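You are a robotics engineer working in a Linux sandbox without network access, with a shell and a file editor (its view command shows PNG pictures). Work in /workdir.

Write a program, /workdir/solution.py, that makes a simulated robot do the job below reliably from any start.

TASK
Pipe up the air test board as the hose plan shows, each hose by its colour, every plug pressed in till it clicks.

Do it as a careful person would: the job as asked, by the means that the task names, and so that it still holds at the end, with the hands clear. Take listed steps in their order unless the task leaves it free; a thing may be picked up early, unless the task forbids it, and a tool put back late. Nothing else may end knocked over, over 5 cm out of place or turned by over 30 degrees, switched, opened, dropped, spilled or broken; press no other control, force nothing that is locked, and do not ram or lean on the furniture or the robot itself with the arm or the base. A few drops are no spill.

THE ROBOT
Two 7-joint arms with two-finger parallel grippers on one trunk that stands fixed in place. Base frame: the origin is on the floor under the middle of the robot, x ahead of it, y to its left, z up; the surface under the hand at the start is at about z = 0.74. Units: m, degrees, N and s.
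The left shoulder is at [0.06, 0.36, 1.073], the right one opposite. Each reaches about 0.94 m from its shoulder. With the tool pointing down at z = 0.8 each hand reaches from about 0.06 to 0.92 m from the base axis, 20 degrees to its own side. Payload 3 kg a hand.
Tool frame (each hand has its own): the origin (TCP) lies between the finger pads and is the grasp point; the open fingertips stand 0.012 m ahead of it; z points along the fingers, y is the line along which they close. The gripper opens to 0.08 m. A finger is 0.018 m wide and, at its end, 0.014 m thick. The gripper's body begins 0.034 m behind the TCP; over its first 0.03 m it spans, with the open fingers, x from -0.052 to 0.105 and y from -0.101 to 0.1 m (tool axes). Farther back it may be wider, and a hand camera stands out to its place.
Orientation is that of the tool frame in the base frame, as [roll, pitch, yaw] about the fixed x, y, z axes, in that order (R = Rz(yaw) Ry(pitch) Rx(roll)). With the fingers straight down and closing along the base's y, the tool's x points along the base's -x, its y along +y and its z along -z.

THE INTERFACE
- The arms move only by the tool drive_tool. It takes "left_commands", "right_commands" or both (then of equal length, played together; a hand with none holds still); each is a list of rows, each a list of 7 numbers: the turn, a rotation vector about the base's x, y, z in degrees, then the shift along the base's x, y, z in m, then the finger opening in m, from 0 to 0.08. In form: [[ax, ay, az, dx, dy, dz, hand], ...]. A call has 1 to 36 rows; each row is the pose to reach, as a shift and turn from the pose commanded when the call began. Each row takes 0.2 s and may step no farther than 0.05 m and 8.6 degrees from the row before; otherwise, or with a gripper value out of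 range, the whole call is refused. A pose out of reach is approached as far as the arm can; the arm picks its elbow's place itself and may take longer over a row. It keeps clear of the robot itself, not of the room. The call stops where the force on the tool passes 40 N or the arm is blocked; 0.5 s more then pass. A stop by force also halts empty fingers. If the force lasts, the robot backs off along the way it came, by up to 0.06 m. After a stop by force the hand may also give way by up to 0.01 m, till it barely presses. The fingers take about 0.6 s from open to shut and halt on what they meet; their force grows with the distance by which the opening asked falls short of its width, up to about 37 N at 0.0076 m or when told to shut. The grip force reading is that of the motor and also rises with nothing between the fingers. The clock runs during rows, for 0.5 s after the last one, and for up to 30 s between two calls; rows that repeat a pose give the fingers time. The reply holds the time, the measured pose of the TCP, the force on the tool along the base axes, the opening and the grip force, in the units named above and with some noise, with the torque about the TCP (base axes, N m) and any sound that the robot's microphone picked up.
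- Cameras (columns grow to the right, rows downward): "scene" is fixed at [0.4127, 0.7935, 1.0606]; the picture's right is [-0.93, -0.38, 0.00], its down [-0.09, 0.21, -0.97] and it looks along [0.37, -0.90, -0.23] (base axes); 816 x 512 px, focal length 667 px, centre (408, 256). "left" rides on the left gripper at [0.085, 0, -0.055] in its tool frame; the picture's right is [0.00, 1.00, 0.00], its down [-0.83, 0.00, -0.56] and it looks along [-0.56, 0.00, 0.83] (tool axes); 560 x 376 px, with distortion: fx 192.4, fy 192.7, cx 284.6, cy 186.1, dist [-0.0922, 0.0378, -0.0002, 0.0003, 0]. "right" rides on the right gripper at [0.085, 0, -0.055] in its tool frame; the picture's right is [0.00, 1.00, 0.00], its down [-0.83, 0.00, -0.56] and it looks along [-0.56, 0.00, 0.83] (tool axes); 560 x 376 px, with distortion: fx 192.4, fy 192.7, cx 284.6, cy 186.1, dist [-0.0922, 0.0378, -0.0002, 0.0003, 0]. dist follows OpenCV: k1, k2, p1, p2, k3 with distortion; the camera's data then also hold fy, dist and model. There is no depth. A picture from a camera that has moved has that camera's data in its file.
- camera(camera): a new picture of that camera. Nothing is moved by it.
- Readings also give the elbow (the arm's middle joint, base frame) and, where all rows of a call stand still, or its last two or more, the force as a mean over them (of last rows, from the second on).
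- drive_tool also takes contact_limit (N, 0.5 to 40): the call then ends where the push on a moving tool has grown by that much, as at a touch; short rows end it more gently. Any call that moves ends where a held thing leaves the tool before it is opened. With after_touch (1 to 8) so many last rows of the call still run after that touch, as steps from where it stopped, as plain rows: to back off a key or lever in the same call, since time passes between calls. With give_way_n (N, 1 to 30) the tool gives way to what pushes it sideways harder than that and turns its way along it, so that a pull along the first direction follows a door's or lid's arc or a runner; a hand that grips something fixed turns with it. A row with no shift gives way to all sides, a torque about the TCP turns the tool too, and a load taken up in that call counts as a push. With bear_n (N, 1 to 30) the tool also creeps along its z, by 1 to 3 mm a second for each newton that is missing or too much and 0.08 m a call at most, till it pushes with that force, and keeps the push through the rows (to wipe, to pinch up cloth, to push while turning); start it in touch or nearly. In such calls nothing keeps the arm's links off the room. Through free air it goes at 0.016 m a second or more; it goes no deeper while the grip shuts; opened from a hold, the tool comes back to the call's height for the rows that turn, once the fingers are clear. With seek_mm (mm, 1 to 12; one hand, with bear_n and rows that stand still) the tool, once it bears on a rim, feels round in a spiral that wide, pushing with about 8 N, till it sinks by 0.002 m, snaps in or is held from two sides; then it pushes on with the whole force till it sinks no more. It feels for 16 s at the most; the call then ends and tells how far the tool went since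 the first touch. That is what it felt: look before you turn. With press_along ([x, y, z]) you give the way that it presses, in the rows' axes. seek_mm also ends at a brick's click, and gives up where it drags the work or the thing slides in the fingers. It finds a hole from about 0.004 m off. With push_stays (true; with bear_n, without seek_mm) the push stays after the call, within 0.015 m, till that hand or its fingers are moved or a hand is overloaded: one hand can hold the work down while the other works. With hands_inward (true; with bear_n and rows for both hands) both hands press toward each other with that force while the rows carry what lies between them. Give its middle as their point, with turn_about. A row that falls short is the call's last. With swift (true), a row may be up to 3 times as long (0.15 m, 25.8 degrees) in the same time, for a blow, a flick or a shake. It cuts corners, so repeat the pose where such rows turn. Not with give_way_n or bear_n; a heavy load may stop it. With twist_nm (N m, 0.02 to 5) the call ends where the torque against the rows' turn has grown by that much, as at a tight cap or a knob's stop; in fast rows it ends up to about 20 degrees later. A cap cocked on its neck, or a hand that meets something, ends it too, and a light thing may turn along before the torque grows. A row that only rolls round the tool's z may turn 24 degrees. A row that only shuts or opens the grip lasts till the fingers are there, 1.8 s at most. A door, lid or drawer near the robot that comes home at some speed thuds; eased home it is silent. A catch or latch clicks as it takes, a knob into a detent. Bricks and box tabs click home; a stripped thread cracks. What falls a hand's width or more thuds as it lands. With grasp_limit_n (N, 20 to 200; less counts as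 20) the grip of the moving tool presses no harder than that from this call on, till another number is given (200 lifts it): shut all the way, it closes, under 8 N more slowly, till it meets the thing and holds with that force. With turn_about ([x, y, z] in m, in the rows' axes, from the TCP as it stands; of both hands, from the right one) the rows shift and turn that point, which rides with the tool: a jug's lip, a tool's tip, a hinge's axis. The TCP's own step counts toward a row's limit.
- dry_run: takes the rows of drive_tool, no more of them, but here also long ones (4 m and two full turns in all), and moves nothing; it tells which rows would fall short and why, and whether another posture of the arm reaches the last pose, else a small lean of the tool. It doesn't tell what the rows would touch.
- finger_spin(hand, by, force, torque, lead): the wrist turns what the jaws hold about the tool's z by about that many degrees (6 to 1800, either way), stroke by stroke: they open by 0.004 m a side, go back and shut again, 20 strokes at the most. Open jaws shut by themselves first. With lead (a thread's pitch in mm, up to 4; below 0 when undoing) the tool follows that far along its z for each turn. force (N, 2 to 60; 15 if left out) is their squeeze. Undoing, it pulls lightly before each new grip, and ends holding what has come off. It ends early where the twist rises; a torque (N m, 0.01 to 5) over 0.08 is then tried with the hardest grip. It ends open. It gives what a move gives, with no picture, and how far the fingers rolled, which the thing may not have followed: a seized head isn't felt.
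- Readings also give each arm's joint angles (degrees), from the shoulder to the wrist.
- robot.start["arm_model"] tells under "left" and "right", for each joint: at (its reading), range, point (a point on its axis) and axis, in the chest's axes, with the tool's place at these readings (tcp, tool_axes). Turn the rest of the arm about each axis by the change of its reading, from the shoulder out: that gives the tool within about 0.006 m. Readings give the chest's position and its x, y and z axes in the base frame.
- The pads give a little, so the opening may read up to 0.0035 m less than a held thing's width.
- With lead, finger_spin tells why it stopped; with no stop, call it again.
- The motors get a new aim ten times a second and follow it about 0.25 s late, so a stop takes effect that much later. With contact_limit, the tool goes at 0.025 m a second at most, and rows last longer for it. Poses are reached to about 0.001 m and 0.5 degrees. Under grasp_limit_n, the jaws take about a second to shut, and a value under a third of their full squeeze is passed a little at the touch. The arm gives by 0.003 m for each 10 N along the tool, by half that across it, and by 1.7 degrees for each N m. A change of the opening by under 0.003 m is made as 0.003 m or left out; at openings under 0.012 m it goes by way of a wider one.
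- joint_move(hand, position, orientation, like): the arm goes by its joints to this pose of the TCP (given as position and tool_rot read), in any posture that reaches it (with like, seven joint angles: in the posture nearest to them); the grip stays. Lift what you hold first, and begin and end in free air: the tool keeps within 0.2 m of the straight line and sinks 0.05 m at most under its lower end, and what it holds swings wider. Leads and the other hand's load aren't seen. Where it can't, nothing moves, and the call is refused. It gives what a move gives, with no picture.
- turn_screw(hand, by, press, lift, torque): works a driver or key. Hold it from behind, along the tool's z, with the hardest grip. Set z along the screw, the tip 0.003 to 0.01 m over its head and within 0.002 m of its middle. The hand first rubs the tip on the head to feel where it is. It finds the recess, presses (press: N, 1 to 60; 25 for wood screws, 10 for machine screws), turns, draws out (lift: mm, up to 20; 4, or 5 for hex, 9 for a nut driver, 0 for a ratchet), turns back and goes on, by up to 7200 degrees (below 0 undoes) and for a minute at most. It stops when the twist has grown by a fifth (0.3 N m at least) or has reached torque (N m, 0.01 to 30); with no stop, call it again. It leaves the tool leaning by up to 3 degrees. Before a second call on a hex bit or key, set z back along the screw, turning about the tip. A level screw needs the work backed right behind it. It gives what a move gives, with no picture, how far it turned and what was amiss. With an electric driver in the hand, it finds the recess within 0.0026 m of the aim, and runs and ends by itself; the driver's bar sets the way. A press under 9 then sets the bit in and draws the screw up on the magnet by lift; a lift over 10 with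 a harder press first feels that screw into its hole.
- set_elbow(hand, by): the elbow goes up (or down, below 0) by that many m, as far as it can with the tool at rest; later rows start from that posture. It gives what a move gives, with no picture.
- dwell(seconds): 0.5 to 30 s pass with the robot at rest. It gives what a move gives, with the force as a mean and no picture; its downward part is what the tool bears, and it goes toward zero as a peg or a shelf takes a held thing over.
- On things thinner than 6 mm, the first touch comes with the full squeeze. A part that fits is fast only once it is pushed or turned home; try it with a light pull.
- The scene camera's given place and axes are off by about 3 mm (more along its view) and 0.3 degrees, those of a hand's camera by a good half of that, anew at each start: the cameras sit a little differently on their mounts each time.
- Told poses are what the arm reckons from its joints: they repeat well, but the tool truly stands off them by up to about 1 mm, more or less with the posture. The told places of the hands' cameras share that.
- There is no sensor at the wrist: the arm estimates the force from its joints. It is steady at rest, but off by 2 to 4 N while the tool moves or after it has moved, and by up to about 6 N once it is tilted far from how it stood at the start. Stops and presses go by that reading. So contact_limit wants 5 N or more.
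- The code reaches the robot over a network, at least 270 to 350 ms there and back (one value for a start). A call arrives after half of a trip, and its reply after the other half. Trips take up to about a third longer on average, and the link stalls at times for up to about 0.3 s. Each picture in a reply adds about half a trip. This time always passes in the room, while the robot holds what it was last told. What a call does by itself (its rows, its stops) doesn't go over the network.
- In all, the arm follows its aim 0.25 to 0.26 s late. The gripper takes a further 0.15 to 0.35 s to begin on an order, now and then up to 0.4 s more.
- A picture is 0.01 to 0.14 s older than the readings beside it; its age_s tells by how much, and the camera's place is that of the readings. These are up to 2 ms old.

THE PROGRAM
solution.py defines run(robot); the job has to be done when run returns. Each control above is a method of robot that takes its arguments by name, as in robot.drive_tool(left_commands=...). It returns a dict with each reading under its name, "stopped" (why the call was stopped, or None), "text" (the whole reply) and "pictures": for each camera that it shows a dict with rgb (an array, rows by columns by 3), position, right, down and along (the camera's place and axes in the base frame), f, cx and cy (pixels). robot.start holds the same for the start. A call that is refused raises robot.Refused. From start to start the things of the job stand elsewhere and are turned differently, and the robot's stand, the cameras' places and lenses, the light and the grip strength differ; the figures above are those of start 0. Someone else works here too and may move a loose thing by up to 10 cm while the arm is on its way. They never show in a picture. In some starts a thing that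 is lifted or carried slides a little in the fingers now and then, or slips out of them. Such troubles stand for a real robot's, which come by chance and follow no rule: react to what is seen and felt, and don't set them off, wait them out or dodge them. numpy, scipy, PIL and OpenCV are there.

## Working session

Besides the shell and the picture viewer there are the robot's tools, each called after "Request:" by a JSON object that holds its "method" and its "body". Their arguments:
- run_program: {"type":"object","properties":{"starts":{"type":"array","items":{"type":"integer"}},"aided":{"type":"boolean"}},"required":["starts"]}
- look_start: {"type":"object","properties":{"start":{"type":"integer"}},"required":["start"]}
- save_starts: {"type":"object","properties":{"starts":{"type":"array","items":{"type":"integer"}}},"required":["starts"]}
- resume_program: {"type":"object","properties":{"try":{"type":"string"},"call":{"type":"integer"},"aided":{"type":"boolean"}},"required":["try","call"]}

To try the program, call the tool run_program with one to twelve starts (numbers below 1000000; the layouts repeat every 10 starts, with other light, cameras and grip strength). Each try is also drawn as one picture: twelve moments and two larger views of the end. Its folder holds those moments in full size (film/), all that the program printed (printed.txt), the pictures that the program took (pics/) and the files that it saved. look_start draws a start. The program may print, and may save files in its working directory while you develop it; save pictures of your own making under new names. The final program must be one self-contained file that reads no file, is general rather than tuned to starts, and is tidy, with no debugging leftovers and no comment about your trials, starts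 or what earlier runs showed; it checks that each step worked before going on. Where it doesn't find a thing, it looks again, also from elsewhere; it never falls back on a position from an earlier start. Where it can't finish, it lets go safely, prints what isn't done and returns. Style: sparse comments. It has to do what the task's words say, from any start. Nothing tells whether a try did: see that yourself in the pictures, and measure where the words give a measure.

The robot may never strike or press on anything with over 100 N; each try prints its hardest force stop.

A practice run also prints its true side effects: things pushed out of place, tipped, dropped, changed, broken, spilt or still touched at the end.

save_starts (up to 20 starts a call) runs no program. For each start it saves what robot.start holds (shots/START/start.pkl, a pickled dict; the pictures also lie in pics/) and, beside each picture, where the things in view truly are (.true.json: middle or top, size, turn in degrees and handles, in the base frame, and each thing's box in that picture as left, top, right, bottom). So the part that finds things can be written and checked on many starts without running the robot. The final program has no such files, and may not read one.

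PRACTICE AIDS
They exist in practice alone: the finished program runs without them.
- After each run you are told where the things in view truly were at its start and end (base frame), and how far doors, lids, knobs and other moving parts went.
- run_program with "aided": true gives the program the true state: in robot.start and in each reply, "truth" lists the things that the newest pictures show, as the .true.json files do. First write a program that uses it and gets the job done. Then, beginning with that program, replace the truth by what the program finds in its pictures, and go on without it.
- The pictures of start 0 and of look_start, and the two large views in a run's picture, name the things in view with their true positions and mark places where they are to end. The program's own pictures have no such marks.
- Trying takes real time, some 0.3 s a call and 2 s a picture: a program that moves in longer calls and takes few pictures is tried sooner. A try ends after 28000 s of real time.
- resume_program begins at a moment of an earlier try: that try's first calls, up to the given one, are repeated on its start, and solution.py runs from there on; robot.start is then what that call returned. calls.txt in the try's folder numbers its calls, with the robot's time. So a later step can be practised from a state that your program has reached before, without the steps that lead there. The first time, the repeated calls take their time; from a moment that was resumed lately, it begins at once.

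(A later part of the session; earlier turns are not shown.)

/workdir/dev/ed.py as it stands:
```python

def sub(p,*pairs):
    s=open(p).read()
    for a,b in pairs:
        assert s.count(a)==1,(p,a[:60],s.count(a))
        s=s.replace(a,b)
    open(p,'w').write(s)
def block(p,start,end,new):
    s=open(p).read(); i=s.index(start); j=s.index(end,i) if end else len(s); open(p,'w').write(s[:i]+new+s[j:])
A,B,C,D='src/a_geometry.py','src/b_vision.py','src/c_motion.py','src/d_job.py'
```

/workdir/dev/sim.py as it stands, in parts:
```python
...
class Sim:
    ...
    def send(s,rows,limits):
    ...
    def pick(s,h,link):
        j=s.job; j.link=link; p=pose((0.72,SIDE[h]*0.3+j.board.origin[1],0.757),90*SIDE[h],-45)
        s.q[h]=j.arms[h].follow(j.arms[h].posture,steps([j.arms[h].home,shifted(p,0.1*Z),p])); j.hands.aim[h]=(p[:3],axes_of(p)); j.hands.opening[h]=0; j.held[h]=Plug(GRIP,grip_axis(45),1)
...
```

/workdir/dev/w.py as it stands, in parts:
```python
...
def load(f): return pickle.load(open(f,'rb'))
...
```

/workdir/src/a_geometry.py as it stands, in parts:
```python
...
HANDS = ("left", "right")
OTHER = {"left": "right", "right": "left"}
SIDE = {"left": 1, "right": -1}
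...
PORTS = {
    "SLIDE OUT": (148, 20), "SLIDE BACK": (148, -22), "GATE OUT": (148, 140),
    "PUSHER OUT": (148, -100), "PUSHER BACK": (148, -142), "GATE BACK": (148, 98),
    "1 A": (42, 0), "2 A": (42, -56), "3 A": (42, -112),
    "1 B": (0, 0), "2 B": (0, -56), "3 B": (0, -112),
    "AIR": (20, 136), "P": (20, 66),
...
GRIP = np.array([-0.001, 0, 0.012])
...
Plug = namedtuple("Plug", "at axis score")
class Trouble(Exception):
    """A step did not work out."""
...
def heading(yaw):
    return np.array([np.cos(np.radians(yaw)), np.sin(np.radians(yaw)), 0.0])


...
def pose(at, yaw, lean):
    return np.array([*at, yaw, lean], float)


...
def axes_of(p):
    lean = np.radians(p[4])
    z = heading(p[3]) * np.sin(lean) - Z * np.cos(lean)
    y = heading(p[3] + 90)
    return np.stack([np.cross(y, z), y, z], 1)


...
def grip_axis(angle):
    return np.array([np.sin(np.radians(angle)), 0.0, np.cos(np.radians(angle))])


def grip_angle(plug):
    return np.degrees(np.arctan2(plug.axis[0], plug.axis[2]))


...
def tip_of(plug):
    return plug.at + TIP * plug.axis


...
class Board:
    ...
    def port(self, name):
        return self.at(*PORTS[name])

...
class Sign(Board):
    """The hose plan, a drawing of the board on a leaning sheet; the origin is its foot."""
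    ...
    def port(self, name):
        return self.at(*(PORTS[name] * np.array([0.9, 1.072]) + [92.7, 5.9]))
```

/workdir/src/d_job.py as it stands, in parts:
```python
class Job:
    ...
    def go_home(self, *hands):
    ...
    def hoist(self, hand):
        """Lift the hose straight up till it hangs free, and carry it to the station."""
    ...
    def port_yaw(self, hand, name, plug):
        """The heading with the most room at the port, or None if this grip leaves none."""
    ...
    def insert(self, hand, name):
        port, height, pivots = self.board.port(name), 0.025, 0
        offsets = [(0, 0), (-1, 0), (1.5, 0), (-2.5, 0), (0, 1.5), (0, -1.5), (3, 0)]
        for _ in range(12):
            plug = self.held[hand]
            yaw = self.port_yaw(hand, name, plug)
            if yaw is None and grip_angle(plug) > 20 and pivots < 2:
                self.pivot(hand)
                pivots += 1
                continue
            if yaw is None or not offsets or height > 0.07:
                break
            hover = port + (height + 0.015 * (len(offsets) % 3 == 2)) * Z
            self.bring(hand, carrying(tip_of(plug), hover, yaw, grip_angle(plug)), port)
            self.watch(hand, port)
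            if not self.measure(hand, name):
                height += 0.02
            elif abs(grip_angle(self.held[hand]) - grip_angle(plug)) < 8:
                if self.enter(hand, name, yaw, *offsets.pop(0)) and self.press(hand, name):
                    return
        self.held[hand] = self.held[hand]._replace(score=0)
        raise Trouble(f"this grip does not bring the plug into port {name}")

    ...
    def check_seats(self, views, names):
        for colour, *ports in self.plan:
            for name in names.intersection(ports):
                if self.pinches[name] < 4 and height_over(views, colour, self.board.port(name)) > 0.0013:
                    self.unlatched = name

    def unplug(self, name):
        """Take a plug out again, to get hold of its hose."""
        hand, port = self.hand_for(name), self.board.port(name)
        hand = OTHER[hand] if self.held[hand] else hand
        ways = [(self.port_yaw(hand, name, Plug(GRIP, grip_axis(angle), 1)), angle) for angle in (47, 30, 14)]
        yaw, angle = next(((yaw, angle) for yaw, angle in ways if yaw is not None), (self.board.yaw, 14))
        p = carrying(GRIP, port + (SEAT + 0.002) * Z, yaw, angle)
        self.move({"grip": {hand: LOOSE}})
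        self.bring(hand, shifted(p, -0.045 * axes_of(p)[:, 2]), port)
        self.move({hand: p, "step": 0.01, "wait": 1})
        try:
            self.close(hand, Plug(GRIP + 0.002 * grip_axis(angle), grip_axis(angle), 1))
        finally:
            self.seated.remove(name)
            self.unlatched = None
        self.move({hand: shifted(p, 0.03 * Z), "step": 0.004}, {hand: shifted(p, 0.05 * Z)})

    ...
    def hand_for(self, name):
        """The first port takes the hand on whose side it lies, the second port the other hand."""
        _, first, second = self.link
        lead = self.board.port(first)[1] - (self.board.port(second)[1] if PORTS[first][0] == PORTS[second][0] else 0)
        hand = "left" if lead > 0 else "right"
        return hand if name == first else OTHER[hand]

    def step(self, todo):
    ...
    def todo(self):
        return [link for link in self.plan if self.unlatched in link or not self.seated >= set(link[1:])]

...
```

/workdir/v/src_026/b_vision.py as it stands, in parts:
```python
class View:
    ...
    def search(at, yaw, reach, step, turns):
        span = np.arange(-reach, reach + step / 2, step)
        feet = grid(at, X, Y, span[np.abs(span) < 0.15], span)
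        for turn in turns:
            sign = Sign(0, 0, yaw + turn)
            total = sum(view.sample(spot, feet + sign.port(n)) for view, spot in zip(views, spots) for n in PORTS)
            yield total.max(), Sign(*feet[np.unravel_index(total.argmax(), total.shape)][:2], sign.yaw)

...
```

View /workdir/v/a.png

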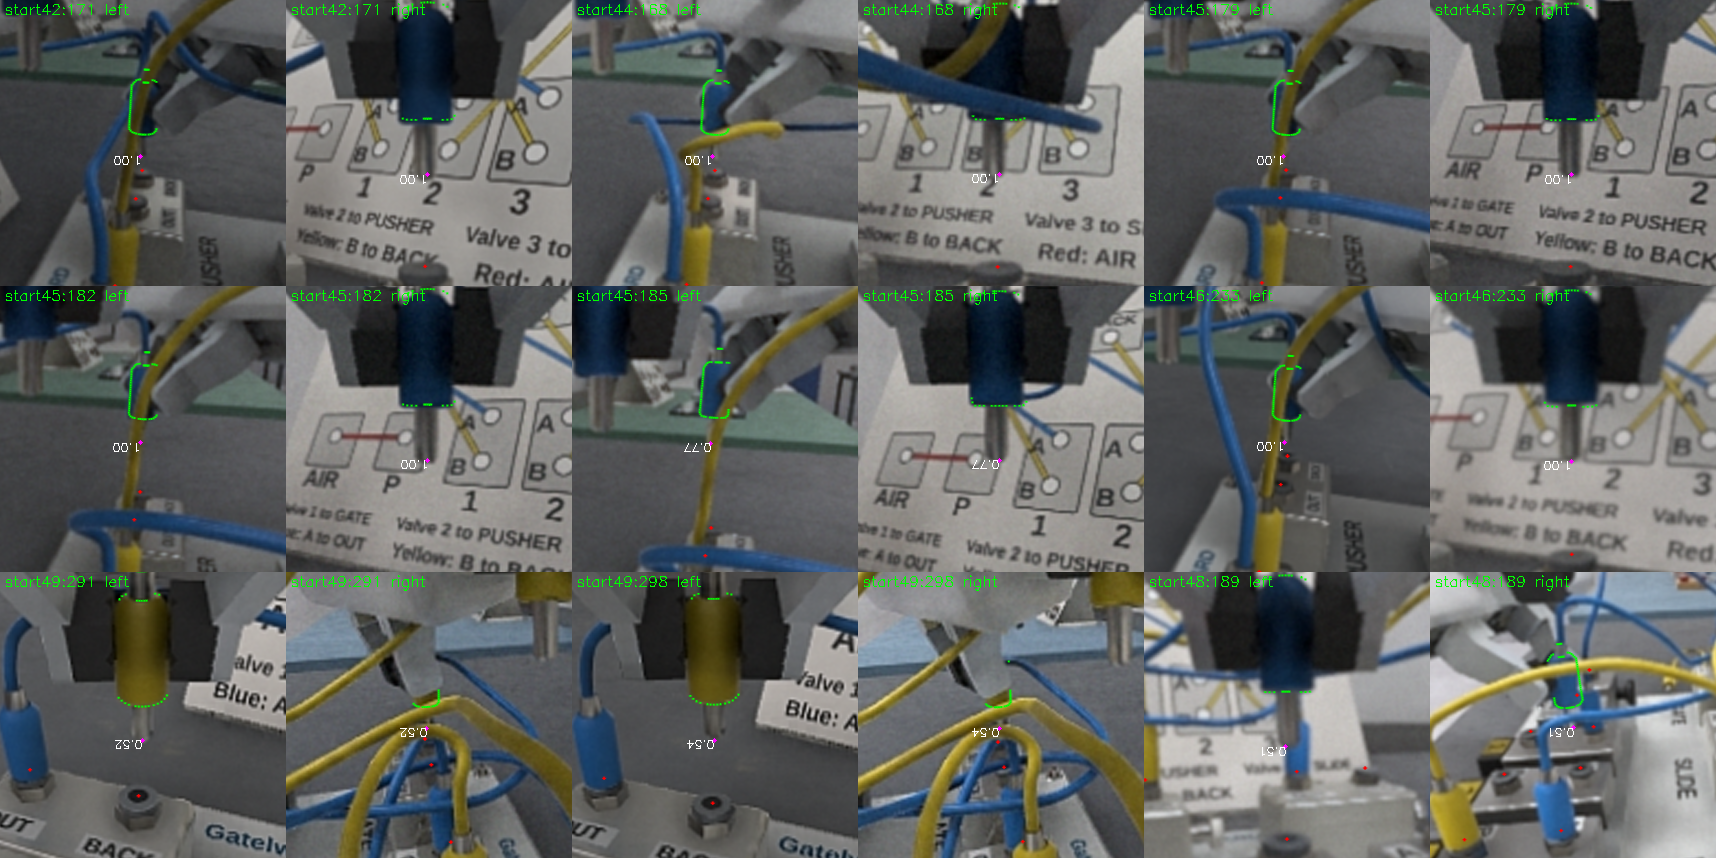

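```bash
cd /workdir && cat dev/sum.py; cat dev/pk.py; python3 dev/pk.py 026 | cut -c1-170 | head -70
```

```text
# sum.py run-prefix : one line per run, then troubles
import sys,glob,re
for d in sorted(glob.glob('runs/'+sys.argv[1]+'*')):
    L=open(d+'/log.txt').read().split('\n'); out=[]; cur=None
    for l in L:
        if l.startswith('enter'): cur=[re.findall(r"'([^']*)'",l)[1].replace(' ',''),int(l.split('#')[1]),0,'']; out.append(cur)
        if l.startswith('press'): cur[2]=(int(l.split('#')[1])-cur[1]+1)//2
        if l.startswith('  play'): cur[3]+='t'+l.split()[1]
        if 'heard' in l and cur: cur[3]+=''.join({'snap':'+'}.get(w,f'<{w}>') for w in re.findall(r'\w+',l.split('heard')[1]))
    print(d[5:],' '.join(f"{n}{'' if p==1 else '('+str(p)+')'}{s}" for n,_,p,s in out))
    step=''
    for i,l in enumerate(L):
        if re.match('[a-z]',l) and not l.startswith('back_off'): step=l
        if l.startswith('TROUBLE'): print('    ',step,'|',L[i-1].split()[-1],l[8:110])
        if l.startswith('  open') or 'measured False' in l: print('    ',step,l[:40])
exec(open('dev/w.py').read())
import re
R=[]
for d in sorted(sum((glob.glob(f'runs/{p}*') for p in sys.argv[1].split(',')),[])):
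    L=open(d+'/log.txt').read().split('\n')
    for i,l in enumerate(L):
        if not l.startswith('enter') or 'True' not in L[i-1]: continue
        hand,name=re.findall(r"'([^']*)'",l); S=load(f"{d}/s{int(l.split('#')[1]):04d}.pkl"); b=Board(*S['board']); p=Plug(*S['held'][hand])
        def rd(l):
            m=re.search(' '+hand[0]+r' \[(.*?)\] y(\S+) l(\S+) F\[(.*?)\]',l); return m and (pose(np.array(m[1].split(),float)/1000,float(m[2]),float(m[3])),np.array(m[4].split(),float))
        q,F=rd(L[i+1]); F0=next(rd(x) for x in L[i::-1] if rd(x))[1]; B=np.array([heading(q[3]),heading(q[3]+90)*SIDE[hand],Z])
        q[4]=grip_angle(p)+np.clip(q[4]-grip_angle(p),-0.5,0.5)*0+0.3*(F[2]>8)
        e=B@(q[:3]+axes_of(q)@tip_of(p)-b.port(name))*1000; ok=L[i+2].startswith('press')
        kind='piv' if grip_angle(p)<33 else 'far' if PORTS[name][0]>100 else 'near'
        R.append((kind,ok,*e,*(B@(F-F0))))
        if kind!='near' and len(sys.argv)>2: print(d[-2:],f'{name:12}',hand[0],kind,int(ok),f'y{q[3]:.0f} l{q[4]:.0f}',e.round(1),(B@(F-F0)).round(),f'{p.score:.2f}')
for k in ('near','far','piv'):
    for ok in (True,False):
        r=np.array([x[2:] for x in R if x[:2]==(k,ok)])
        if len(r): print(k,ok,len(r),'mean',r.mean(0),'std',r.std(0))Traceback (most recent call last):
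  File "/workdir/dev/pk.py", line 11, in <module>
    q,F=rd(L[i+1]); F0=next(rd(x) for x in L[i::-1] if rd(x))[1]; B=np.array([heading(q[3]),heading(q[3]+90)*SIDE[hand],Z])
    ^^^
TypeError: cannot unpack non-iterable NoneType object
```

```bash
cd /workdir && cat > dev/pk2.py <<'E'
# pk2.py runs : every peck at the far ports
exec(open('dev/w.py').read())
import re
for d in sorted(sum((glob.glob(f'runs/{p}*') for p in sys.argv[1].split(',')),[])):
    L=open(d+'/log.txt').read().split('\n')
    for i,l in enumerate(L):
        if not l.startswith('enter') or 'True' not in L[i-1]: continue
        hand,name=re.findall(r"'([^']*)'",l)
        if len(sys.argv)>2 and name not in sys.argv[2:]: continue
        S=load(f"{d}/s{int(l.split('#')[1]):04d}.pkl"); b=Board(*S['board']); p=Plug(*S['held'][hand])
        def rd(l):
            m=re.search(' '+hand[0]+r' \[(.*?)\] y(\S+) l(\S+) F\[(.*?)\]',l); return m and (pose(np.array(m[1].split(),float)/1000,float(m[2]),float(m[3])),np.array(m[4].split(),float))
        j=i+1 if not L[i+1].startswith('sweep') else i+3
        if not rd(L[j]): continue
        q,F=rd(L[j]); F0=next(rd(x) for x in L[i::-1] if rd(x))[1]; B=np.array([heading(q[3]),heading(q[3]+90)*SIDE[hand],Z])
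        q[4]=grip_angle(p)
        e=B@(q[:3]+axes_of(q)@tip_of(p)-b.port(name))*1000; ok=L[j+1].startswith('press'); s=''
        if ok:
            q2,F2=rd(L[j+2]); q2[4]=q[4]; s=f"push {(q2[:3]+axes_of(q2)@tip_of(p)-b.port(name))[2]*1000:.1f} F{F2[2]-F0[2]:.0f}"+(' snap' if 'snap' in L[j+2] else '')+(' OUT' if rd(L[j+3]) and rd(L[j+3])[0][2]>q2[2]+0.01 else '')
        print(d[-2:],l.split('#')[1],f'{name:11}',hand[0],int(ok),f'a{q[4]:.0f} tip{(tip_of(p)*1000)[[0,2]].round(1)}',e.round(1),(B@(F-F0)).round().astype(int),f'{p.score:.2f}',s)
E
python3 dev/pk2.py 026 "SLIDE BACK" "GATE BACK" "PUSHER BACK" | sort -k3,3 -s
```

```text
40 272 GATE BACK   l 1 a18 tip[ 0.4 38. ] [-0.9 -0.1 -4.1] [-3  4  6] 0.82 push -9.4 F21
41 289 GATE BACK   l 1 a19 tip[ 2.6 37.1] [-1.3 -0.6 -5. ] [0 2 7] 0.80 push -9.3 F21
42 263 GATE BACK   l 1 a16 tip[ 0.6 37.2] [-1.6  0.1 -4.6] [-2  3  6] 0.73 push -8.3 F22 OUT
42 270 GATE BACK   l 1 a17 tip[-0.7 38. ] [-1.3  0.1 -4.9] [0 0 5] 0.59 push -8.9 F23
43 280 GATE BACK   l 1 a17 tip[ 0.3 38.3] [-1.1  0.2 -5.2] [-1  3  6] 0.82 push -8.5 F21 OUT
43 287 GATE BACK   l 1 a16 tip[ 0.5 37.8] [-2.4  0.1 -4.5] [-4  5  7] 0.77 push -8.2 F25 OUT
43 294 GATE BACK   l 0 a16 tip[-0.2 38. ] [-0.4 -0.8  2.2] [-2  2  0] 0.78 
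43 301 GATE BACK   l 0 a12 tip[-1.8 39. ] [-3.8  0.   1.9] [-1  0  1] 0.85 
44 261 GATE BACK   l 1 a15 tip[ 1.6 44.3] [-0.5 -0.3 -4.7] [-2  0  8] 0.78 push -10.4 F20
45 277 GATE BACK   l 1 a18 tip[ 2.5 38. ] [-1.2 -0.2 -4.1] [-2  2  7] 0.84 push -9.3 F23
46 336 GATE BACK   l 1 a15 tip[-0.7 39. ] [-0.8  0.4 -5.3] [0 0 6] 0.94 push -8.7 F23 OUT
46 346 GATE BACK   l 0 a13 tip[-1.8 39.1] [-2.3 -0.   2.1] [0 0 1] 0.82 
46 354 GATE BACK   l 0 a9 tip[-3.7 39.2] [0.2 0.7 1.9] [ 0 -2  1] 0.70 
47 298 GATE BACK   l 1 a17 tip[ 1.2 36.8] [-1.  -0.  -5.2] [-2  0  7] 0.87 push -9.6 F22
48 277 GATE BACK   r 0 a20 tip[ 2.6 36.8] [-0.9 -0.2 -1.9] [-5 -2 10] 0.72 
48 283 GATE BACK   r 1 a16 tip[ 1.  37.2] [-1.1  0.3 -4.2] [-3  1  6] 0.65 push -10.0 F21
49 291 GATE BACK   l 1 a19 tip[ 1.8 39.7] [-0.7  0.2 -4.7] [-2  2  7] 0.52 push -8.7 F23 OUT
49 298 GATE BACK   l 1 a22 tip[ 2.4 39.7] [-1.7  0.3 -4.3] [-2  4  6] 0.54 push -8.5 F21 OUT
49 305 GATE BACK   l 0 a19 tip[ 1.1 39.6] [ 0.3 -0.1  2.6] [-1  0  1] 0.96 
57 304 GATE BACK   l 1 a20 tip[ 1.5 37.8] [-1.6 -0.1 -4.7] [-2  1  7] 0.88 push -8.4 F24 OUT
57 311 GATE BACK   l 1 a18 tip[ 1.2 37.8] [-1.7 -0.1 -4.9] [-3  2  6] 0.72 push -8.8 F24 OUT
57 318 GATE BACK   l 0 a17 tip[ 0.6 38.1] [ 0.7 -0.4  2.4] [0 0 1] 0.80 
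57 325 GATE BACK   l 0 a18 tip[ 0.6 38.1] [-4.1 -0.   2. ] [0 0 1] 0.82 
40 219 PUSHER BACK r 0 a47 tip[16.3 27.4] [-0.1  0.5 -0.7] [-4  2 13] 0.68 
40 225 PUSHER BACK r 1 a47 tip[16.7 27.8] [-0.5  0.1 -5.5] [-2 -1  9] 0.78 push -10.8 F20
41 243 PUSHER BACK r 1 a45 tip[15.9 29.4] [ 0.9 -0.7 -4.7] [-1  1  8] 0.60 push -14.4 F17 snap
42 218 PUSHER BACK r 1 a43 tip[16.4 29.1] [-0.5 -0.5 -4.7] [-1  0  7] 0.72 push -14.7 F16 snap
43 229 PUSHER BACK r 0 a47 tip[16.8 26.9] [ 0.1 -0.2 -1.9] [-4 -1 10] 0.79 
43 235 PUSHER BACK r 1 a45 tip[16.3 27.7] [-0.  -0.4 -4.7] [ 1 -2  9] 0.70 push -14.8 F18 snap
44 215 PUSHER BACK r 1 a48 tip[17.7 26.3] [-0.5 -0.1 -4.7] [-1  0  5] 0.76 push -14.6 F14 snap
45 228 PUSHER BACK r 1 a45 tip[16.3 29.7] [-0.1  0.3 -4.6] [-5 -1  9] 0.56 push -14.5 F17 snap
46 284 PUSHER BACK r 0 a46 tip[16.7 27.7] [ 0.6  0.1 -1.5] [-3  0  9] 0.74 
46 290 PUSHER BACK r 1 a48 tip[17.4 27.2] [-0.6  0.1 -4.2] [-1  0  8] 0.70 push -10.2 F21
47 250 PUSHER BACK r 1 a48 tip[17.3 27.9] [-0.5 -0.1 -4.3] [-4 -2  6] 0.75 push -10.1 F19
48 231 PUSHER BACK r 1 a46 tip[15.3 28.1] [ 0.7 -0.7 -4.1] [ 0 -1  8] 0.70 push -14.0 F16 snap
49 220 PUSHER BACK r 1 a46 tip[14.8 29.4] [ 0.7 -0.3 -4.2] [1 0 5] 0.84 push -9.9 F19
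57 252 PUSHER BACK r 0 a49 tip[17.4 27.3] [-0.3 -0.8 -1.9] [-4  2 12] 0.86 
57 258 PUSHER BACK r 1 a46 tip[16.1 28.9] [ 0.7 -0.4 -4.8] [4 0 8] 0.80 push -14.6 F17 snap
40 81 SLIDE BACK  r 0 a16 tip[ 1.4 36.2] [ 0.3 -0.7 -1.1] [-4 -3 12] 0.51 
40 87 SLIDE BACK  r 1 a20 tip[ 2.8 36.1] [-1.1 -0.5 -4.3] [-4 -1  7] 0.50 push -10.2 F20
41 81 SLIDE BACK  r 1 a17 tip[ 0.7 36.9] [-0.2 -0.6 -4.4] [-3  1  8] 0.60 push -10.1 F21
41 111 SLIDE BACK  r 1 a28 tip[10.5 32.1] [-0.5 -0.2 -4.3] [-1  0  5] 0.74 push -10.0 F20
42 83 SLIDE BACK  r 1 a17 tip[ 1.5 36.6] [-1.7 -0.1 -4.4] [-3 -3  8] 0.73 push -9.9 F21
43 83 SLIDE BACK  r 0 a19 tip[ 1.9 35.1] [ 0.6 -0.4 -1.4] [-5  0 11] 0.52 
43 89 SLIDE BACK  r 1 a22 tip[ 3.5 34.9] [-1.7  0.2 -4.3] [-2  0  7] 0.55 push -10.1 F20
44 81 SLIDE BACK  r 1 a16 tip[ 0.2 36.7] [-1.1  0.4 -4.2] [-2  0  7] 0.54 push -9.9 F20
45 82 SLIDE BACK  r 0 a20 tip[ 2.1 35.6] [-0.8 -0.1 -1.6] [-5 -1 12] 0.47 
45 88 SLIDE BACK  r 1 a22 tip[ 2.9 35.5] [-2.1  0.2 -4.4] [-7  0  7] 0.48 push -9.7 F21
46 146 SLIDE BACK  r 1 a14 tip[ 0.4 36.4] [-1.1  0.2 -4. ] [-4  0  6] 0.61 push -9.4 F19
47 81 SLIDE BACK  l 1 a22 tip[ 1.8 38.3] [-0.5 -0.1 -4.9] [-2  0  6] 0.75 push -8.7 F23
47 112 SLIDE BACK  l 0 a29 tip[10.4 27.5] [-1.3 -0.9 -1.6] [-3  6 10] 0.79 
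47 118 SLIDE BACK  l 1 a26 tip[ 9.2 27.7] [-1.2 -0.1 -4.2] [-2  4  9] 0.73 push -9.9 F23
48 83 SLIDE BACK  r 1 a16 tip[ 1.8 37.3] [-0.7 -0.5 -4.4] [-2 -1  6] 0.57 push -9.8 F20
49 81 SLIDE BACK  r 0 a15 tip[ 1.5 38.1] [-1.1  0.3 -1.4] [-7 -1 10] 0.56 
49 87 SLIDE BACK  r 1 a12 tip[ 0.2 39. ] [-1.5 -0.1 -4.4] [-2 -3  7] 0.67 push -9.3 F22
57 79 SLIDE BACK  l 1 a23 tip[ 2.  38.3] [-0.7 -0.1 -4.5] [0 4 6] 0.75 push -8.5 F23 OUT
57 86 SLIDE BACK  l 1 a21 tip[ 1.5 38.4] [-0.6 -0.4 -4.7] [0 1 6] 0.58 push -8.9 F22 OUT
57 93 SLIDE BACK  l 0 a20 tip[ 2.1 37.5] [0.1 0.1 2. ] [0 0 1] 0.83 
57 100 SLIDE BACK  l 0 a23 tip[ 2.3 38. ] [-3.3 -0.4  2.2] [0 1 0] 0.75 
57 107 SLIDE BACK  l 0 a22 tip[ 1.6 38.7] [-1.3  1.2  2.6] [-1 -2  0] 0.85 
59 162 SLIDE BACK  r 1 a15 tip[ 0.6 37.3] [-0.8 -0.3 -4.6] [-2 -2  7] 0.60 push -9.9 F22
```

```bash
cd /workdir && python3 - <<'E'
exec(open('dev/ed.py').read())
sub(D,('height > 0.07:','height > 0.09:'))
E
ls runs/026_start40/film runs/026_start40/pics | head -30; grep -l "not where it lay" runs/*/log.txt; grep -h "TROUBLE" runs/02*/log.txt | cut -c1-60 | sort | uniq -c | sort -rn; python3 - <<'E'
import json
d=json.load(open('shots/0/pics/000_scene.true.json')) if __import__('os').path.exists('shots/0/pics/000_scene.true.json') else None
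print([ (t.get('name') or t.get('kind')) for t in (d if isinstance(d,list) else d.get('things',[]))] if d else __import__('os').listdir('shots/0/pics'))
E
```

```text
runs/026_start40/film:
00_0s.png
01_28s.png
02_69s.png
03_104s.png
04_152s.png
05_227s.png
06_286s.png
07_412s.png
08_536s.png
09_683s.png
10_948s.png
11_1011s.png

runs/026_start40/pics:
000_left.json
000_left.png
000_right.json
000_right.png
000_scene.json
000_scene.png
002_left.json
002_left.png
003_right.json
003_right.png
006_left.json
006_left.png
007_right.json
007_right.png
014_left.json
     23 TROUBLE the left hand fell short
      6 TROUBLE the right hand fell short
      5 TROUBLE this grip does not suit port PUSHER OUT
      5 TROUBLE no blue hose was found in reach
      4 TROUBLE the right hand missed its plug
      4 TROUBLE the plug went beside port PUSHER OUT
      4 TROUBLE the mouth of port SLIDE OUT was not found
      3 TROUBLE the plug did not click into SLIDE BACK
      3 TROUBLE the left hand missed its plug
      3 TROUBLE the free yellow plug was not seen
      3 TROUBLE the free blue plug was not seen
      3 TROUBLE a plug slipped in the fingers
      2 TROUBLE this grip does not suit port SLIDE OUT
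      2 TROUBLE the plug is not home in SLIDE BACK
      2 TROUBLE the plug did not click into PUSHER OUT
      2 TROUBLE the free blue plug was lost from sight
      2 TROUBLE stopped in row 3 (left hand): the force on the tool 
      1 TROUBLE this grip does not suit port PUSHER BACK
      1 TROUBLE the plug went beside port PUSHER BACK
      1 TROUBLE the plug is not home in P
      1 TROUBLE the plug is not home in 1 A
      1 TROUBLE the plug did not click into P
      1 TROUBLE the plug did not click into GATE BACK
      1 TROUBLE the plug did not click into 1 A
      1 TROUBLE the hands would meet
      1 TROUBLE stopped in row 8 (right hand): the force on the tool
      1 TROUBLE stopped in row 6 (left hand): the force on the tool 
      1 TROUBLE stopped in row 4 (right hand): the force on the tool
      1 TROUBLE stopped in row 3 (right hand): the force on the tool
['blue air hose', 'blue hose plug', 'blue hose plug', 'blue air hose', 'blue hose plug', 'blue hose plug', 'blue air hose', 'blue hose plug', 'blue hose plug', 'yellow air hose', 'yellow hose plug', 'yellow hose plug', 'yellow air hose', 'yellow hose plug', 'yellow hose plug', 'yellow air hose']
```

```bash
cd /workdir && python3 - <<'E'
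import glob,re,json,numpy as np,cv2
for d in sorted(glob.glob('runs/02[0136]_*')):
    k=int(d.split('start')[1]); T=json.load(open(f'shots/{k%10}/pics/000_scene.true.json')); T=T if isinstance(T,list) else T['things']
    P=np.array([t['middle'][:2] for t in T if 'plug' in t['name']])*1000
    L=open(d+'/log.txt').read().split('\n'); out=[]
    for i,l in enumerate(L):
        if l.startswith('catch') and re.search(r' 7[45]\d\.?\d? *\] y',L[i-1]):
            p=np.array(re.search(r'\[(.*?)\]',L[i-1])[1].split(),float)[:2]; e=np.linalg.norm(P-p,axis=1).min()
            out.append(f'{e:.0f}' if e<20 else f'({p[0]:.0f},{p[1]:.0f})')
    f=sorted(glob.glob(d+'/film/*.png')); a,b=[cv2.imread(x,0).astype(np.float32) for x in (f[0],f[-1])]
    if a.shape==b.shape:
        s=cv2.phaseCorrelate(a[200:330,470:700],b[200:330,470:700])
        out.append(f'sign {np.round(s[0],1)} {s[1]:.2f}')
    print(d[5:],*out)
E
```

```text
Traceback (most recent call last):
  File "<stdin>", line 4, in <module>
KeyError: 'middle'
```

```bash
cd /workdir && python3 - <<'E'
import glob,re,json,numpy as np,cv2
T=json.load(open(f'shots/0/pics/000_scene.true.json')); T=T if isinstance(T,list) else T['things']; print(T[1])
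key=[k for k in T[1] if isinstance(T[1][k],list) and len(T[1][k])==3][0]
for d in sorted(glob.glob('runs/02[0136]_*')):
    k=int(d.split('start')[1]); T=json.load(open(f'shots/{k%10}/pics/000_scene.true.json')); T=T if isinstance(T,list) else T['things']
    P=np.array([t[key][:2] for t in T if 'plug' in t['name']])*1000
    L=open(d+'/log.txt').read().split('\n'); out=[]
    for i,l in enumerate(L):
        if l.startswith('catch') and re.search(r' 7[45]\d\.?\d? *\] y',L[i-1]):
            p=np.array(re.search(r'\[(.*?)\]',L[i-1])[1].split(),float)[:2]; e=np.linalg.norm(P-p,axis=1).min()
            out.append(f'{e:.0f}' if e<20 else f'({p[0]:.0f},{p[1]:.0f})')
    f=sorted(glob.glob(d+'/film/*.png')); a,b=[cv2.imread(x,0).astype(np.float32) for x in (f[0],f[-1])]
    if a.shape==b.shape:
        s=cv2.phaseCorrelate(a[200:330,470:700],b[200:330,470:700])
        out.append(f'sign {np.round(s[0],1)} {s[1]:.2f}')
    print(d[5:],*out)
E
```

```text
{'name': 'blue hose plug', 'centre': [0.678, 0.207, 0.747], 'size': [0.014, 0.014, 0.047], 'yaw': 31.0, 'tilt': 90, 'foot_top_z': [0.74, 0.754], 'box': [379, 391, 395, 415]}
020_start10 8 7 8 9 7 (860,218) (620,191) sign [-0.1  0.5] 0.83
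020_start11 10 8 9 (843,173) 7 15 (627,222) sign [-0.   0.5] 1.00
020_start13 9 8 9 8 sign [0.  0.5] 0.80
020_start15 9 7 8 8 9 sign [-0.   0.5] 0.80
020_start16 9 7 sign [0.  0.5] 0.75
020_start17 8 8 8 (842,302) 8 sign [-0.   0.5] 1.00
020_start18 8 8 8 sign [0.  0.5] 1.00
020_start19 9 9 7 sign [-0.   0.5] 1.00
021_start23 8 8 9 8 9 (854,202) sign [0.  0.5] 0.86
021_start26 8 8 8 9 8 (840,267) (627,279) sign [0.  0.5] 0.99
021_start27 8 8 8 (844,301) 8 9 sign [-0.   0.5] 0.82
021_start28 8 9 9 9 8 (844,150) (609,150) sign [0.  0.5] 0.82
023_start33 9 8 8 8 8 (854,202) (630,228) sign [0.  0.5] 0.81
023_start34 10 9 8 10 7 (842,233) (612,272) sign [-0.   0.5] 1.00
023_start37 7 8 9 8 8 (842,301) (631,311) sign [-0.   0.5] 0.75
023_start39 9 7 9 7 (834,239) (799,293) (631,222) sign [-0.   0.5] 0.84
026_start40 8 8 8 9 8 (860,218) (620,192) sign [-0.   0.5] 0.86
026_start41 9 8 8 8 16 (843,173) (629,222) sign [-0.   0.5] 1.00
026_start42 9 7 8 9 9 (834,189) (628,226) sign [0.  0.5] 1.00
026_start43 8 7 7 8 9 (854,201) (629,228) sign [0.  0.5] 0.81
026_start44 6 7 9 7 9 (839,234) (608,273) sign [0.  0.5] 1.00
026_start45 9 8 8 8 9 (833,183) (601,173) sign [0.  0.5] 0.92
026_start46 8 8 8 8 9 (838,266) (625,278) sign [0.  0.5] 0.92
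026_start47 9 8 8 9 8 (842,302) (629,312) sign [0.  0.5] 0.90
026_start48 8 8 8 8 8 (842,150) (606,152) sign [-0.   0.5] 1.00
026_start49 6 9 10 (833,237) (780,250) (630,219) sign [-0.   0.5] 0.99
026_start57 8 8 8 8 8 (842,300) (631,312) sign [-0.   0.5] 0.97
026_start59 8 9 8 9 sign [-0.   0.5] 0.85
```

```bash
cd /workdir && python3 - <<'E'
exec(open('dev/ed.py').read())
sub(D,('self.board.port(name)) > 0.0013:','self.board.port(name)) > 0.0015:'))
E
cat dev/sim.py
```

```text
exec(open('dev/w.py').read())
def NEED(a, b): return 1000 * (np.linalg.norm(a[0] - 0.0435 * a[1] - b[0] + 0.0435 * b[1]) + 0.046)
class Sim:
    def __init__(s,k,verbose=False):
        s.job,_=job_of(k); j=s.job; H=j.hands; s.q={h:H.arms[h].posture for h in HANDS}; s.v=verbose; s.t=0
        for h in HANDS: H.aim[h]=(H.arms[h].home[:3],axes_of(H.arms[h].home))
        H.measured=lambda h:H.aim[h]; H.width=lambda h:max(H.opening[h],0.0125); H.force=lambda h:np.zeros(3); H.send=s.send
        H.look=lambda h:type('V',(),{'at':H.aim[h][0]+0.1})
        def unwind(h): s.q[h]=H.arms[h].posture
        H.unwind=unwind; H.check_path=lambda r:None
        j.measure=lambda *a:True; j.inspect=lambda:0; j.check_seats=lambda *a:0; j.depth=lambda *a:0.01
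        def push(h,p,*a): j.move({h:shifted(p,-0.0045*Z)}); return True
        j.push=push
        globals()['hanging_plugs']=lambda v,c,at,r:[Plug(at,-Z,1)]; globals()['fit_plug']=lambda v,c,p,*a:p
        j.plan=[('blue','GATE OUT','1 A'),('blue','PUSHER OUT','2 A'),('blue','SLIDE OUT','3 A'),('yellow','GATE BACK','1 B'),('yellow','PUSHER BACK','2 B'),('yellow','SLIDE BACK','3 B'),('red','AIR','P')]
        import os; order=os.environ.get('ORD','SO SB GO PO PB GB A').split(); j.plan.sort(key=lambda l:order.index(''.join(w[0] for w in l[1].split())))
        be=j.beside; s.spots=[]
        def beside(h,w,at):
            p=be(h,w,at); s.spots.append((j.link[1][:1]+j.link[1][-1:],*np.round(j.board.local(p[:3])-j.board.local(at))[:2].astype(int).tolist(),round(w[3]),round(w[4]))) if 0 else 0; return p
        en=j.enter; j.enter=lambda h,n,y,*a:(s.spots.append(f"{n.replace(' ','')[:1]+n.split()[-1][0]}:{h[0]}{y-j.board.yaw:.0f}/{grip_angle(j.held[h]):.0f}/r{j.room(carrying(j.held[h].at,j.board.port(n)+SEAT*Z,y,grip_angle(j.held[h]))):.0f}"),en(h,n,y,*a))[1]
        j.beside=beside
        mv=H.move
        if verbose: j.move=lambda *legs,**k:[mv(l,**k) for l in legs if len(set(l)-{'wait'})]
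    def send(s,rows,limits):
        j=s.job; H=j.hands; now={h:(H.pose(h),H.opening[h]) for h in HANDS}; g=r=999; need=0; bad=set()
        if limits: s.t+=max(sum(np.linalg.norm(b[h][0][:3]-a[h][0][:3]) for a,b in zip([now]+rows,rows)) for h in rows[0])/0.025-0.2*len(rows)
        for row in rows:
            now.update(row); g=min(g,hands_gap(*now.values()))
            r=min([r]+[j.room(p,round(max(o,0.013),3),j.seated-set(j.link[1:])) for p,o in row.values()])
            ends=[(now[h][0][:3]+axes_of(now[h][0])@x.at,axes_of(now[h][0])@x.axis) for h,x in j.held.items() if x]
            if ends: ends+=[(j.board.port(k)+SEAT*Z,-Z) for k in j.link[1:] if k in j.seated]
            if len(ends)==2: need=max(need,NEED(*ends))
            for h,(p,o) in row.items():
                q=H.arms[h].follow(s.q[h],[p,p])
                if q is None: bad.add(h)
                else: s.q[h]=q
        for h,(p,o) in rows[-1].items(): H.aim[h]=(p[:3],axes_of(p)); H.opening[h]=o
        s.t+=0.2*len(rows)+0.9
        import inspect; fn=[f.function for f in inspect.stack()[2:5] if f.function not in ('<module>',)]
        lim=180 if j.link[0]=='red' else 275
        if s.v or g<10 or r<1 or need>lim or bad: print('   ',j.link[1],'<'.join(fn),f'gap{g:.0f} room{r:.0f} need{need:.0f}',*bad, *([now[h][0] for h in rows[0]] if s.v else []))
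        return []
    def pick(s,h,link):
        j=s.job; j.link=link; p=pose((0.72,SIDE[h]*0.3+j.board.origin[1],0.757),90*SIDE[h],-45)
        s.q[h]=j.arms[h].follow(j.arms[h].posture,steps([j.arms[h].home,shifted(p,0.1*Z),p])); j.hands.aim[h]=(p[:3],axes_of(p)); j.hands.opening[h]=0; j.held[h]=Plug(GRIP,grip_axis(45),1)
if __name__=='__main__':
  for k in map(int,sys.argv[1].split(',')):
    for h in HANDS[k%2:][:1]:
        s=Sim(k); j=s.job; print('layout',k,h); piv=[]
        P=j.pivot; j.pivot=lambda hand:(piv.append(j.link[1]),P(hand))
        for link in j.plan[int(sys.argv[2]) if sys.argv[2:] else 0:]:
            s.pick(h,link)
            try:
                while link in j.todo(): j.step(j.todo())
            except Trouble as t: print('   TROUBLE',link,t); j.seated|=set(link[1:]); j.held.update(left=None,right=None); j.go_home(*HANDS)
        print('  ',round(s.t),*s.spots)
```

```bash
cd /workdir && cat > dev/sim2.py <<'E'
import sys; sys.argv=sys.argv[:2]; __name__='x'
exec(open('dev/sim.py').read())
for k in map(int,sys.argv[1].split(',')):
    h=HANDS[k%2]; s=Sim(k); j=s.job; print('layout',k,h); send=s.send
    def snag(rows,limits):
        if limits.get('contact_limit')==10: send(rows[:2],limits); raise Trouble('snag')
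        return send(rows,limits)
    j.hands.send=snag
    for link in j.plan:
        s.pick(h,link)
        try:
            while link in j.todo(): j.step(j.todo())
        except Trouble as t: print('   TROUBLE',link,t); j.seated|=set(link[1:]); j.held.update(left=None,right=None); j.go_home(*HANDS)
    print(' hoists')
    for link in j.plan:
        for name in link[1:]:
            j.link=link; j.seated=set(PORTS)-set(link[1:])|{name}; j.held.update(left=None,right=None)
            j.hands.width=lambda h:0.0125
            try:
                j.unplug(name); hand=[x for x in HANDS if j.held[x]][0]; j.hoist(hand); j.held[hand]=None; j.go_home(*HANDS)
            except Trouble as t: print('   TROUBLE',name,t)
E
(for k in 0 4 7 8; do python3 dev/sim2.py $k > v/sim_$k.txt 2>&1 & done; wait); cat v/sim_[0478].txt | cut -c1-120
```

```text
layout 0 left
 hoists
    GATE BACK move<bring<unplug gap325 room33 need0 right
    GATE BACK move<unplug gap362 room13 need0 right
    GATE BACK move<close<unplug gap363 room14 need0 right
    GATE BACK move<unplug gap344 room17 need0 right
layout 4 left
 hoists
layout 7 right
 hoists
layout 8 left
 hoists
    SLIDE OUT move<bring<unplug gap48 room23 need0 left
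    SLIDE OUT move<unplug gap99 room11 need0 left
    SLIDE OUT move<close<unplug gap99 room11 need0 left
    SLIDE OUT move<unplug gap98 room14 need0 left
    SLIDE OUT move<hoist gap60 room59 need0 left
```

```bash
cd /workdir && python3 - <<'E'
exec(open('dev/ed.py').read())
sub(D,('''        hand, port = self.hand_for(name), self.board.port(name)
        hand = OTHER[hand] if self.held[hand] else hand
        ways = [(self.port_yaw(hand, name, Plug(GRIP, grip_axis(angle), 1)), angle) for angle in (47, 30, 14)]
        yaw, angle = next(((yaw, angle) for yaw, angle in ways if yaw is not None), (self.board.yaw, 14))
''','''        usual, port = self.hand_for(name), self.board.port(name)
        for hand, angle in itertools.product((usual, OTHER[usual]), (47, 30, 14)):
            yaw = self.port_yaw(hand, name, Plug(GRIP, grip_axis(angle), 1))
            if yaw is not None and not self.held[hand]:
                break
        else:
            raise Trouble(f"no hand can get at the plug in {name}")
'''))
E
cat >> dev/sim2.py <<'E'
    print(' redo')
    j.hands.send=send
    for link in j.plan:
        j.link=link; j.seated=set(PORTS)-{link[1]}; j.held.update(left=None,right=None); s.spots=[]
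        try:
            while link in j.todo(): j.step(j.todo())
        except Trouble as t: print('   TROUBLE',link,t); j.held.update(left=None,right=None); j.go_home(*HANDS)
        print('  ',*s.spots,end='')
    print()
E
(for k in 0 4 7 8; do python3 dev/sim2.py $k > v/sim_$k.txt 2>&1 & done; wait); cat v/sim_[0478].txt | cut -c1-260
```

```text
layout 0 left
 hoists
    GATE BACK move<bring<unplug gap325 room33 need0 right
    GATE BACK move<unplug gap362 room13 need0 right
    GATE BACK move<close<unplug gap363 room14 need0 right
    GATE BACK move<unplug gap344 room17 need0 right
 redo
    SLIDE OUT pivot<insert<step gap13 room-1 need224
   SO:r-20/15/r9 3A:l-10/14/r10    SLIDE BACK pivot<insert<step gap13 room-1 need209
   SB:r40/15/r10 3B:l-5/47/r13   GO:l-35/47/r11 1A:r5/14/r11    PUSHER OUT pivot<insert<step gap13 room-1 need224
   PO:r-20/15/r9 2A:l0/14/r11   PB:r15/47/r7 2B:l-5/47/r13    GATE BACK bring<unplug<step gap325 room33 need0 right
    GATE BACK unplug<step gap362 room13 need0 right
    GATE BACK close<unplug<step gap363 room14 need0 right
    GATE BACK unplug<step gap344 room17 need0 right
    GATE BACK pivot<insert<step gap13 room-1 need209
   GB:l20/15/r9 1B:r5/47/r13   AA:l-40/47/r11 PP:r-5/47/r13
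layout 4 left
 hoists
 redo
    SLIDE OUT pivot<insert<step gap13 room-1 need224
   SO:l-40/15/r10 3A:r0/14/r11    SLIDE BACK pivot<insert<step gap13 room-1 need209
   SB:r40/15/r10 3B:l-5/47/r13   GO:l-35/47/r11 1A:r5/14/r11    PUSHER OUT pivot<insert<step gap13 room-1 need224
   PO:r-20/15/r9 2A:l0/14/r11   PB:r15/47/r7 2B:l-5/47/r13    GATE BACK pivot<insert<step gap13 room-1 need209
   GB:l20/15/r9 1B:r5/47/r13   AA:l-40/47/r11 PP:r-5/47/r13
layout 7 right
 hoists
 redo
    SLIDE OUT pivot<insert<step gap13 room-1 need224
   SO:l-40/15/r10 3A:r0/14/r11    SLIDE BACK pivot<insert<step gap13 room-1 need209
    SLIDE BACK sweep<enter<<lambda> gap14 room6 need234 left
   SB:l40/15/r10 3B:r10/47/r14   GO:l-35/47/r11 1A:r5/14/r11    PUSHER OUT pivot<insert<step gap13 room-1 need224
   PO:r-20/15/r9 2A:l0/14/r11   PB:r15/47/r7 2B:l-5/47/r13    GATE BACK pivot<insert<step gap13 room-1 need209
   GB:l20/15/r9 1B:r5/47/r13   AA:l-40/47/r11 PP:r-5/47/r13
layout 8 left
 hoists
 redo
    SLIDE OUT pivot<insert<step gap243 room-0 need142
   TROUBLE ('blue', 'SLIDE OUT', '3 A') this grip does not bring the plug into port 3 A
   SO:r-40/14/r11    SLIDE BACK pivot<insert<step gap13 room-0 need209
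   SB:r40/15/r10 3B:l-5/47/r13   GO:l-35/47/r11 1A:r5/14/r11    PUSHER OUT pivot<insert<step gap13 room-0 need224
   PO:r-20/15/r9 2A:l0/14/r11   PB:r15/47/r7 2B:l-5/47/r13    GATE BACK pivot<insert<step gap13 room-0 need209
   GB:r40/15/r10 1B:l-10/47/r14   AA:l-40/47/r11 PP:r-5/47/r13
```

```bash
cd /workdir && python3 - <<'E'
exec(open('dev/w.py').read())
S=load('v/signs.pkl'); Bd=load('v/boards.pkl')
for k in range(10): b=Bd[k][0]; print(k,b['origin'],round(b['yaw'],2),np.array(S[k]), np.array(S[k][:2])-b['origin'][:2])
E
cat > dev/sim3.py <<'E'
import sys; __name__='x'
exec(open('dev/sim.py').read())
dx,dy,dyaw=map(float,sys.argv[1:4])
s=Sim(0); j=s.job; h='left'; print('shift',dx,dy,dyaw)
j.board=Board(*(j.board.origin+[dx,dy,0]),dyaw); j.sign=Sign(*(j.sign.origin[:2]+[dx,dy]),j.sign.yaw+dyaw)
for link in j.plan:
    h='left' if dy<0.05 else 'right'
    s.pick(h,link)
    try:
        while link in j.todo(): j.step(j.todo())
    except Trouble as t: print('   TROUBLE',link,t); j.seated|=set(link[1:]); j.held.update(left=None,right=None); j.go_home(*HANDS)
print('  ',*s.spots)
E
(i=0; for a in "0 -0.1 0" "0 0.15 0" "0 -0.15 0" "-0.05 0 0" "0.03 0 0"; do i=$((i+1)); python3 dev/sim3.py $a > v/sim_$i.txt 2>&1 & done; wait); for i in 1 2 3 4 5; do grep -v "pivot<insert<step gap1[0-9] room-[01]" v/sim_$i.txt | cut -c1-230 | head -24; done
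```

```text
0 [ 0.66 -0.05  0.8 ] -0.05 [ 0.94  0.03 -3.  ] [0.27 0.08]
1 [ 0.66 -0.05  0.8 ] 0.04 [ 0.96 -0.04 -8.5 ] [0.29 0.02]
2 [ 0.66 -0.05  0.8 ] 0.01 [ 0.93 -0.02 -5.  ] [0.26 0.03]
3 [ 0.66 -0.05  0.8 ] 0.11 [ 0.91 -0.07 -5.5 ] [ 0.25 -0.02]
4 [ 0.66 -0.    0.8 ] 0.02 [0.94 0.04 9.  ] [0.28 0.05]
5 [ 0.66 -0.05  0.8 ] -0.04 [ 0.96 -0.09  1.5 ] [ 0.3  -0.04]
6 [ 0.66 -0.    0.8 ] -0.01 [0.94 0.01 5.  ] [0.28 0.01]
7 [0.67 0.05 0.8 ] -0.0 [ 0.93  0.1  -2.  ] [0.26 0.05]
8 [ 0.66 -0.1   0.8 ] -0.17 [ 0.94 -0.13 -0.5 ] [ 0.28 -0.02]
9 [ 0.66 -0.05  0.8 ] -0.01 [ 0.94 -0.14 -8.  ] [ 0.27 -0.09]
shift 0.0 -0.1 0.0
    SLIDE OUT sweep<enter<<lambda> gap53 room15 need231 left
   SO:r25/15/r18 3A:l-10/45/r12 SB:r30/15/r12 3B:l-10/45/r12 GO:r-25/47/r12 1A:l-10/45/r12 PO:r30/47/r10 2A:l-20/45/r6 PB:r15/47/r7 2B:l-10/45/r12 GB:r40/15/r10 1B:l-10/45/r12 AA:l-40/45/r11 PP:r-5/47/r12
shift 0.0 0.15 0.0
    AIR bring<insert<step gap17 room107 need170 right
    AIR bring<insert<step gap23 room49 need142 right
    AIR sweep<enter<<lambda> gap33 room27 need157 right
    AIR bring<insert<step gap113 room32 need166 right
   SO:l-25/15/r18 3A:r10/45/r12 SB:l30/15/r12 3B:r10/45/r12 GO:l-25/47/r12 1A:r-10/45/r12 PO:r30/45/r11 2A:l-20/47/r6 PB:r15/45/r8 2B:l-10/47/r12 GB:l20/15/r9 1B:r5/45/r12 AA:l-40/47/r11 PP:r-10/45/r12
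shift 0.0 -0.15 0.0
   TROUBLE ('blue', 'SLIDE OUT', '3 A') this grip does not bring the plug into port 3 A
    SLIDE BACK sweep<enter<<lambda> gap68 room10 need235 left
   SO:r25/15/r18 SB:r30/15/r12 3B:l-25/45/r12 GO:r-25/47/r12 1A:l-10/45/r12 PO:r30/47/r10 2A:l-20/45/r6 PB:r15/47/r7 2B:l-10/45/r12 GB:r40/15/r10 1B:l-10/45/r12 AA:l-40/45/r11 PP:r-10/47/r12
shift -0.05 0.0 0.0
   SO:r25/15/r18 3A:l-10/45/r12 SB:r30/15/r12 3B:l-10/45/r12 GO:l-25/45/r12 1A:r-10/47/r12 PO:r30/47/r10 2A:l-20/45/r6 PB:r15/47/r7 2B:l-10/45/r12 GB:l20/15/r9 1B:r5/47/r12 AA:l-40/45/r11 PP:r-5/47/r12
shift 0.03 0.0 0.0
    GATE BACK sweep<enter<<lambda> gap14 room4 need224 left
   SO:r25/15/r18 3A:l-10/45/r12 SB:r30/15/r12 3B:l-10/45/r12 GO:l-25/45/r12 1A:r-10/47/r12 PO:r30/47/r10 2A:l-20/45/r6 PB:r15/47/r7 2B:l-10/45/r12 GB:l20/15/r9 1B:r5/47/r12 AA:l-40/45/r11 PP:r-5/47/r12
```

```bash
cd /workdir && cat > dev/sim4.py <<'E'
import sys; __name__='x'
exec(open('dev/sim.py').read())
dx,dy,dyaw=map(float,sys.argv[1:4])
s=Sim(0); j=s.job; h='left'; print('sign',dx,dy,dyaw)
j.sign=Sign(*(j.board.origin[:2]+[dx,dy]),dyaw)
for link in j.plan:
    s.pick(h,link)
    try:
        while link in j.todo(): j.step(j.todo())
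    except Trouble as t: print('   TROUBLE',link,t); j.seated|=set(link[1:]); j.held.update(left=None,right=None); j.go_home(*HANDS)
print('  ',*s.spots)
E
(i=0; for a in "0.24 0.08 -10" "0.24 -0.09 10" "0.24 0.08 10" "0.24 -0.09 -10"; do i=$((i+1)); python3 dev/sim4.py $a > v/sim_$i.txt 2>&1 & done; wait); for i in 1 2 3 4; do grep -v "pivot<insert<step gap1[0-9] room-[01]" v/sim_$i.txt | cut -c1-230 | head -14; done; awk 'length>120{print FILENAME": "FNR": "length}' src/*.py
```

```text
sign 0.24 0.08 -10.0
   SO:r25/15/r18 3A:l-10/45/r12 SB:r30/15/r12 3B:l-10/45/r12 GO:l-25/45/r12 1A:r-10/47/r12 PO:r30/47/r10 2A:l-20/45/r6 PB:r15/47/r7 2B:l-10/45/r12 GB:l20/15/r9 1B:r5/47/r12 AA:l-40/45/r11 PP:r-5/47/r12
sign 0.24 -0.09 10.0
   SO:r25/15/r18 3A:l-10/45/r12 SB:r30/15/r12 3B:l-10/45/r12 GO:l-25/45/r12 1A:r-10/47/r12 PO:r30/47/r10 2A:l-20/45/r6 PB:r15/47/r7 2B:l-10/45/r12 GB:l20/15/r9 1B:r5/47/r12 AA:l-40/45/r11 PP:r-5/47/r12
sign 0.24 0.08 10.0
   SO:r25/15/r18 3A:l-10/45/r12 SB:r30/15/r12 3B:l-10/45/r12 GO:l-25/45/r12 1A:r-10/47/r12 PO:r30/47/r10 2A:l-20/45/r6 PB:r15/47/r7 2B:l-10/45/r12 GB:l20/15/r9 1B:r5/47/r12 AA:l-40/45/r11 PP:r-5/47/r12
sign 0.24 -0.09 -10.0
   SO:r25/15/r18 3A:l-10/45/r12 SB:r30/15/r12 3B:l-10/45/r12 GO:l-25/45/r12 1A:r-10/47/r12 PO:r30/47/r10 2A:l-20/45/r6 PB:r15/47/r7 2B:l-10/45/r12 GB:l20/15/r9 1B:r5/47/r12 AA:l-40/45/r11 PP:r-5/47/r12
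src/b_vision.py: 197: 122
src/b_vision.py: 227: 125
src/b_vision.py: 295: 127
src/d_job.py: 23: 127
src/d_job.py: 116: 121
src/d_job.py: 156: 126
src/d_job.py: 170: 121
src/d_job.py: 177: 121
src/d_job.py: 291: 124
src/d_job.py: 340: 123
src/d_job.py: 436: 125
src/d_job.py: 516: 139
```

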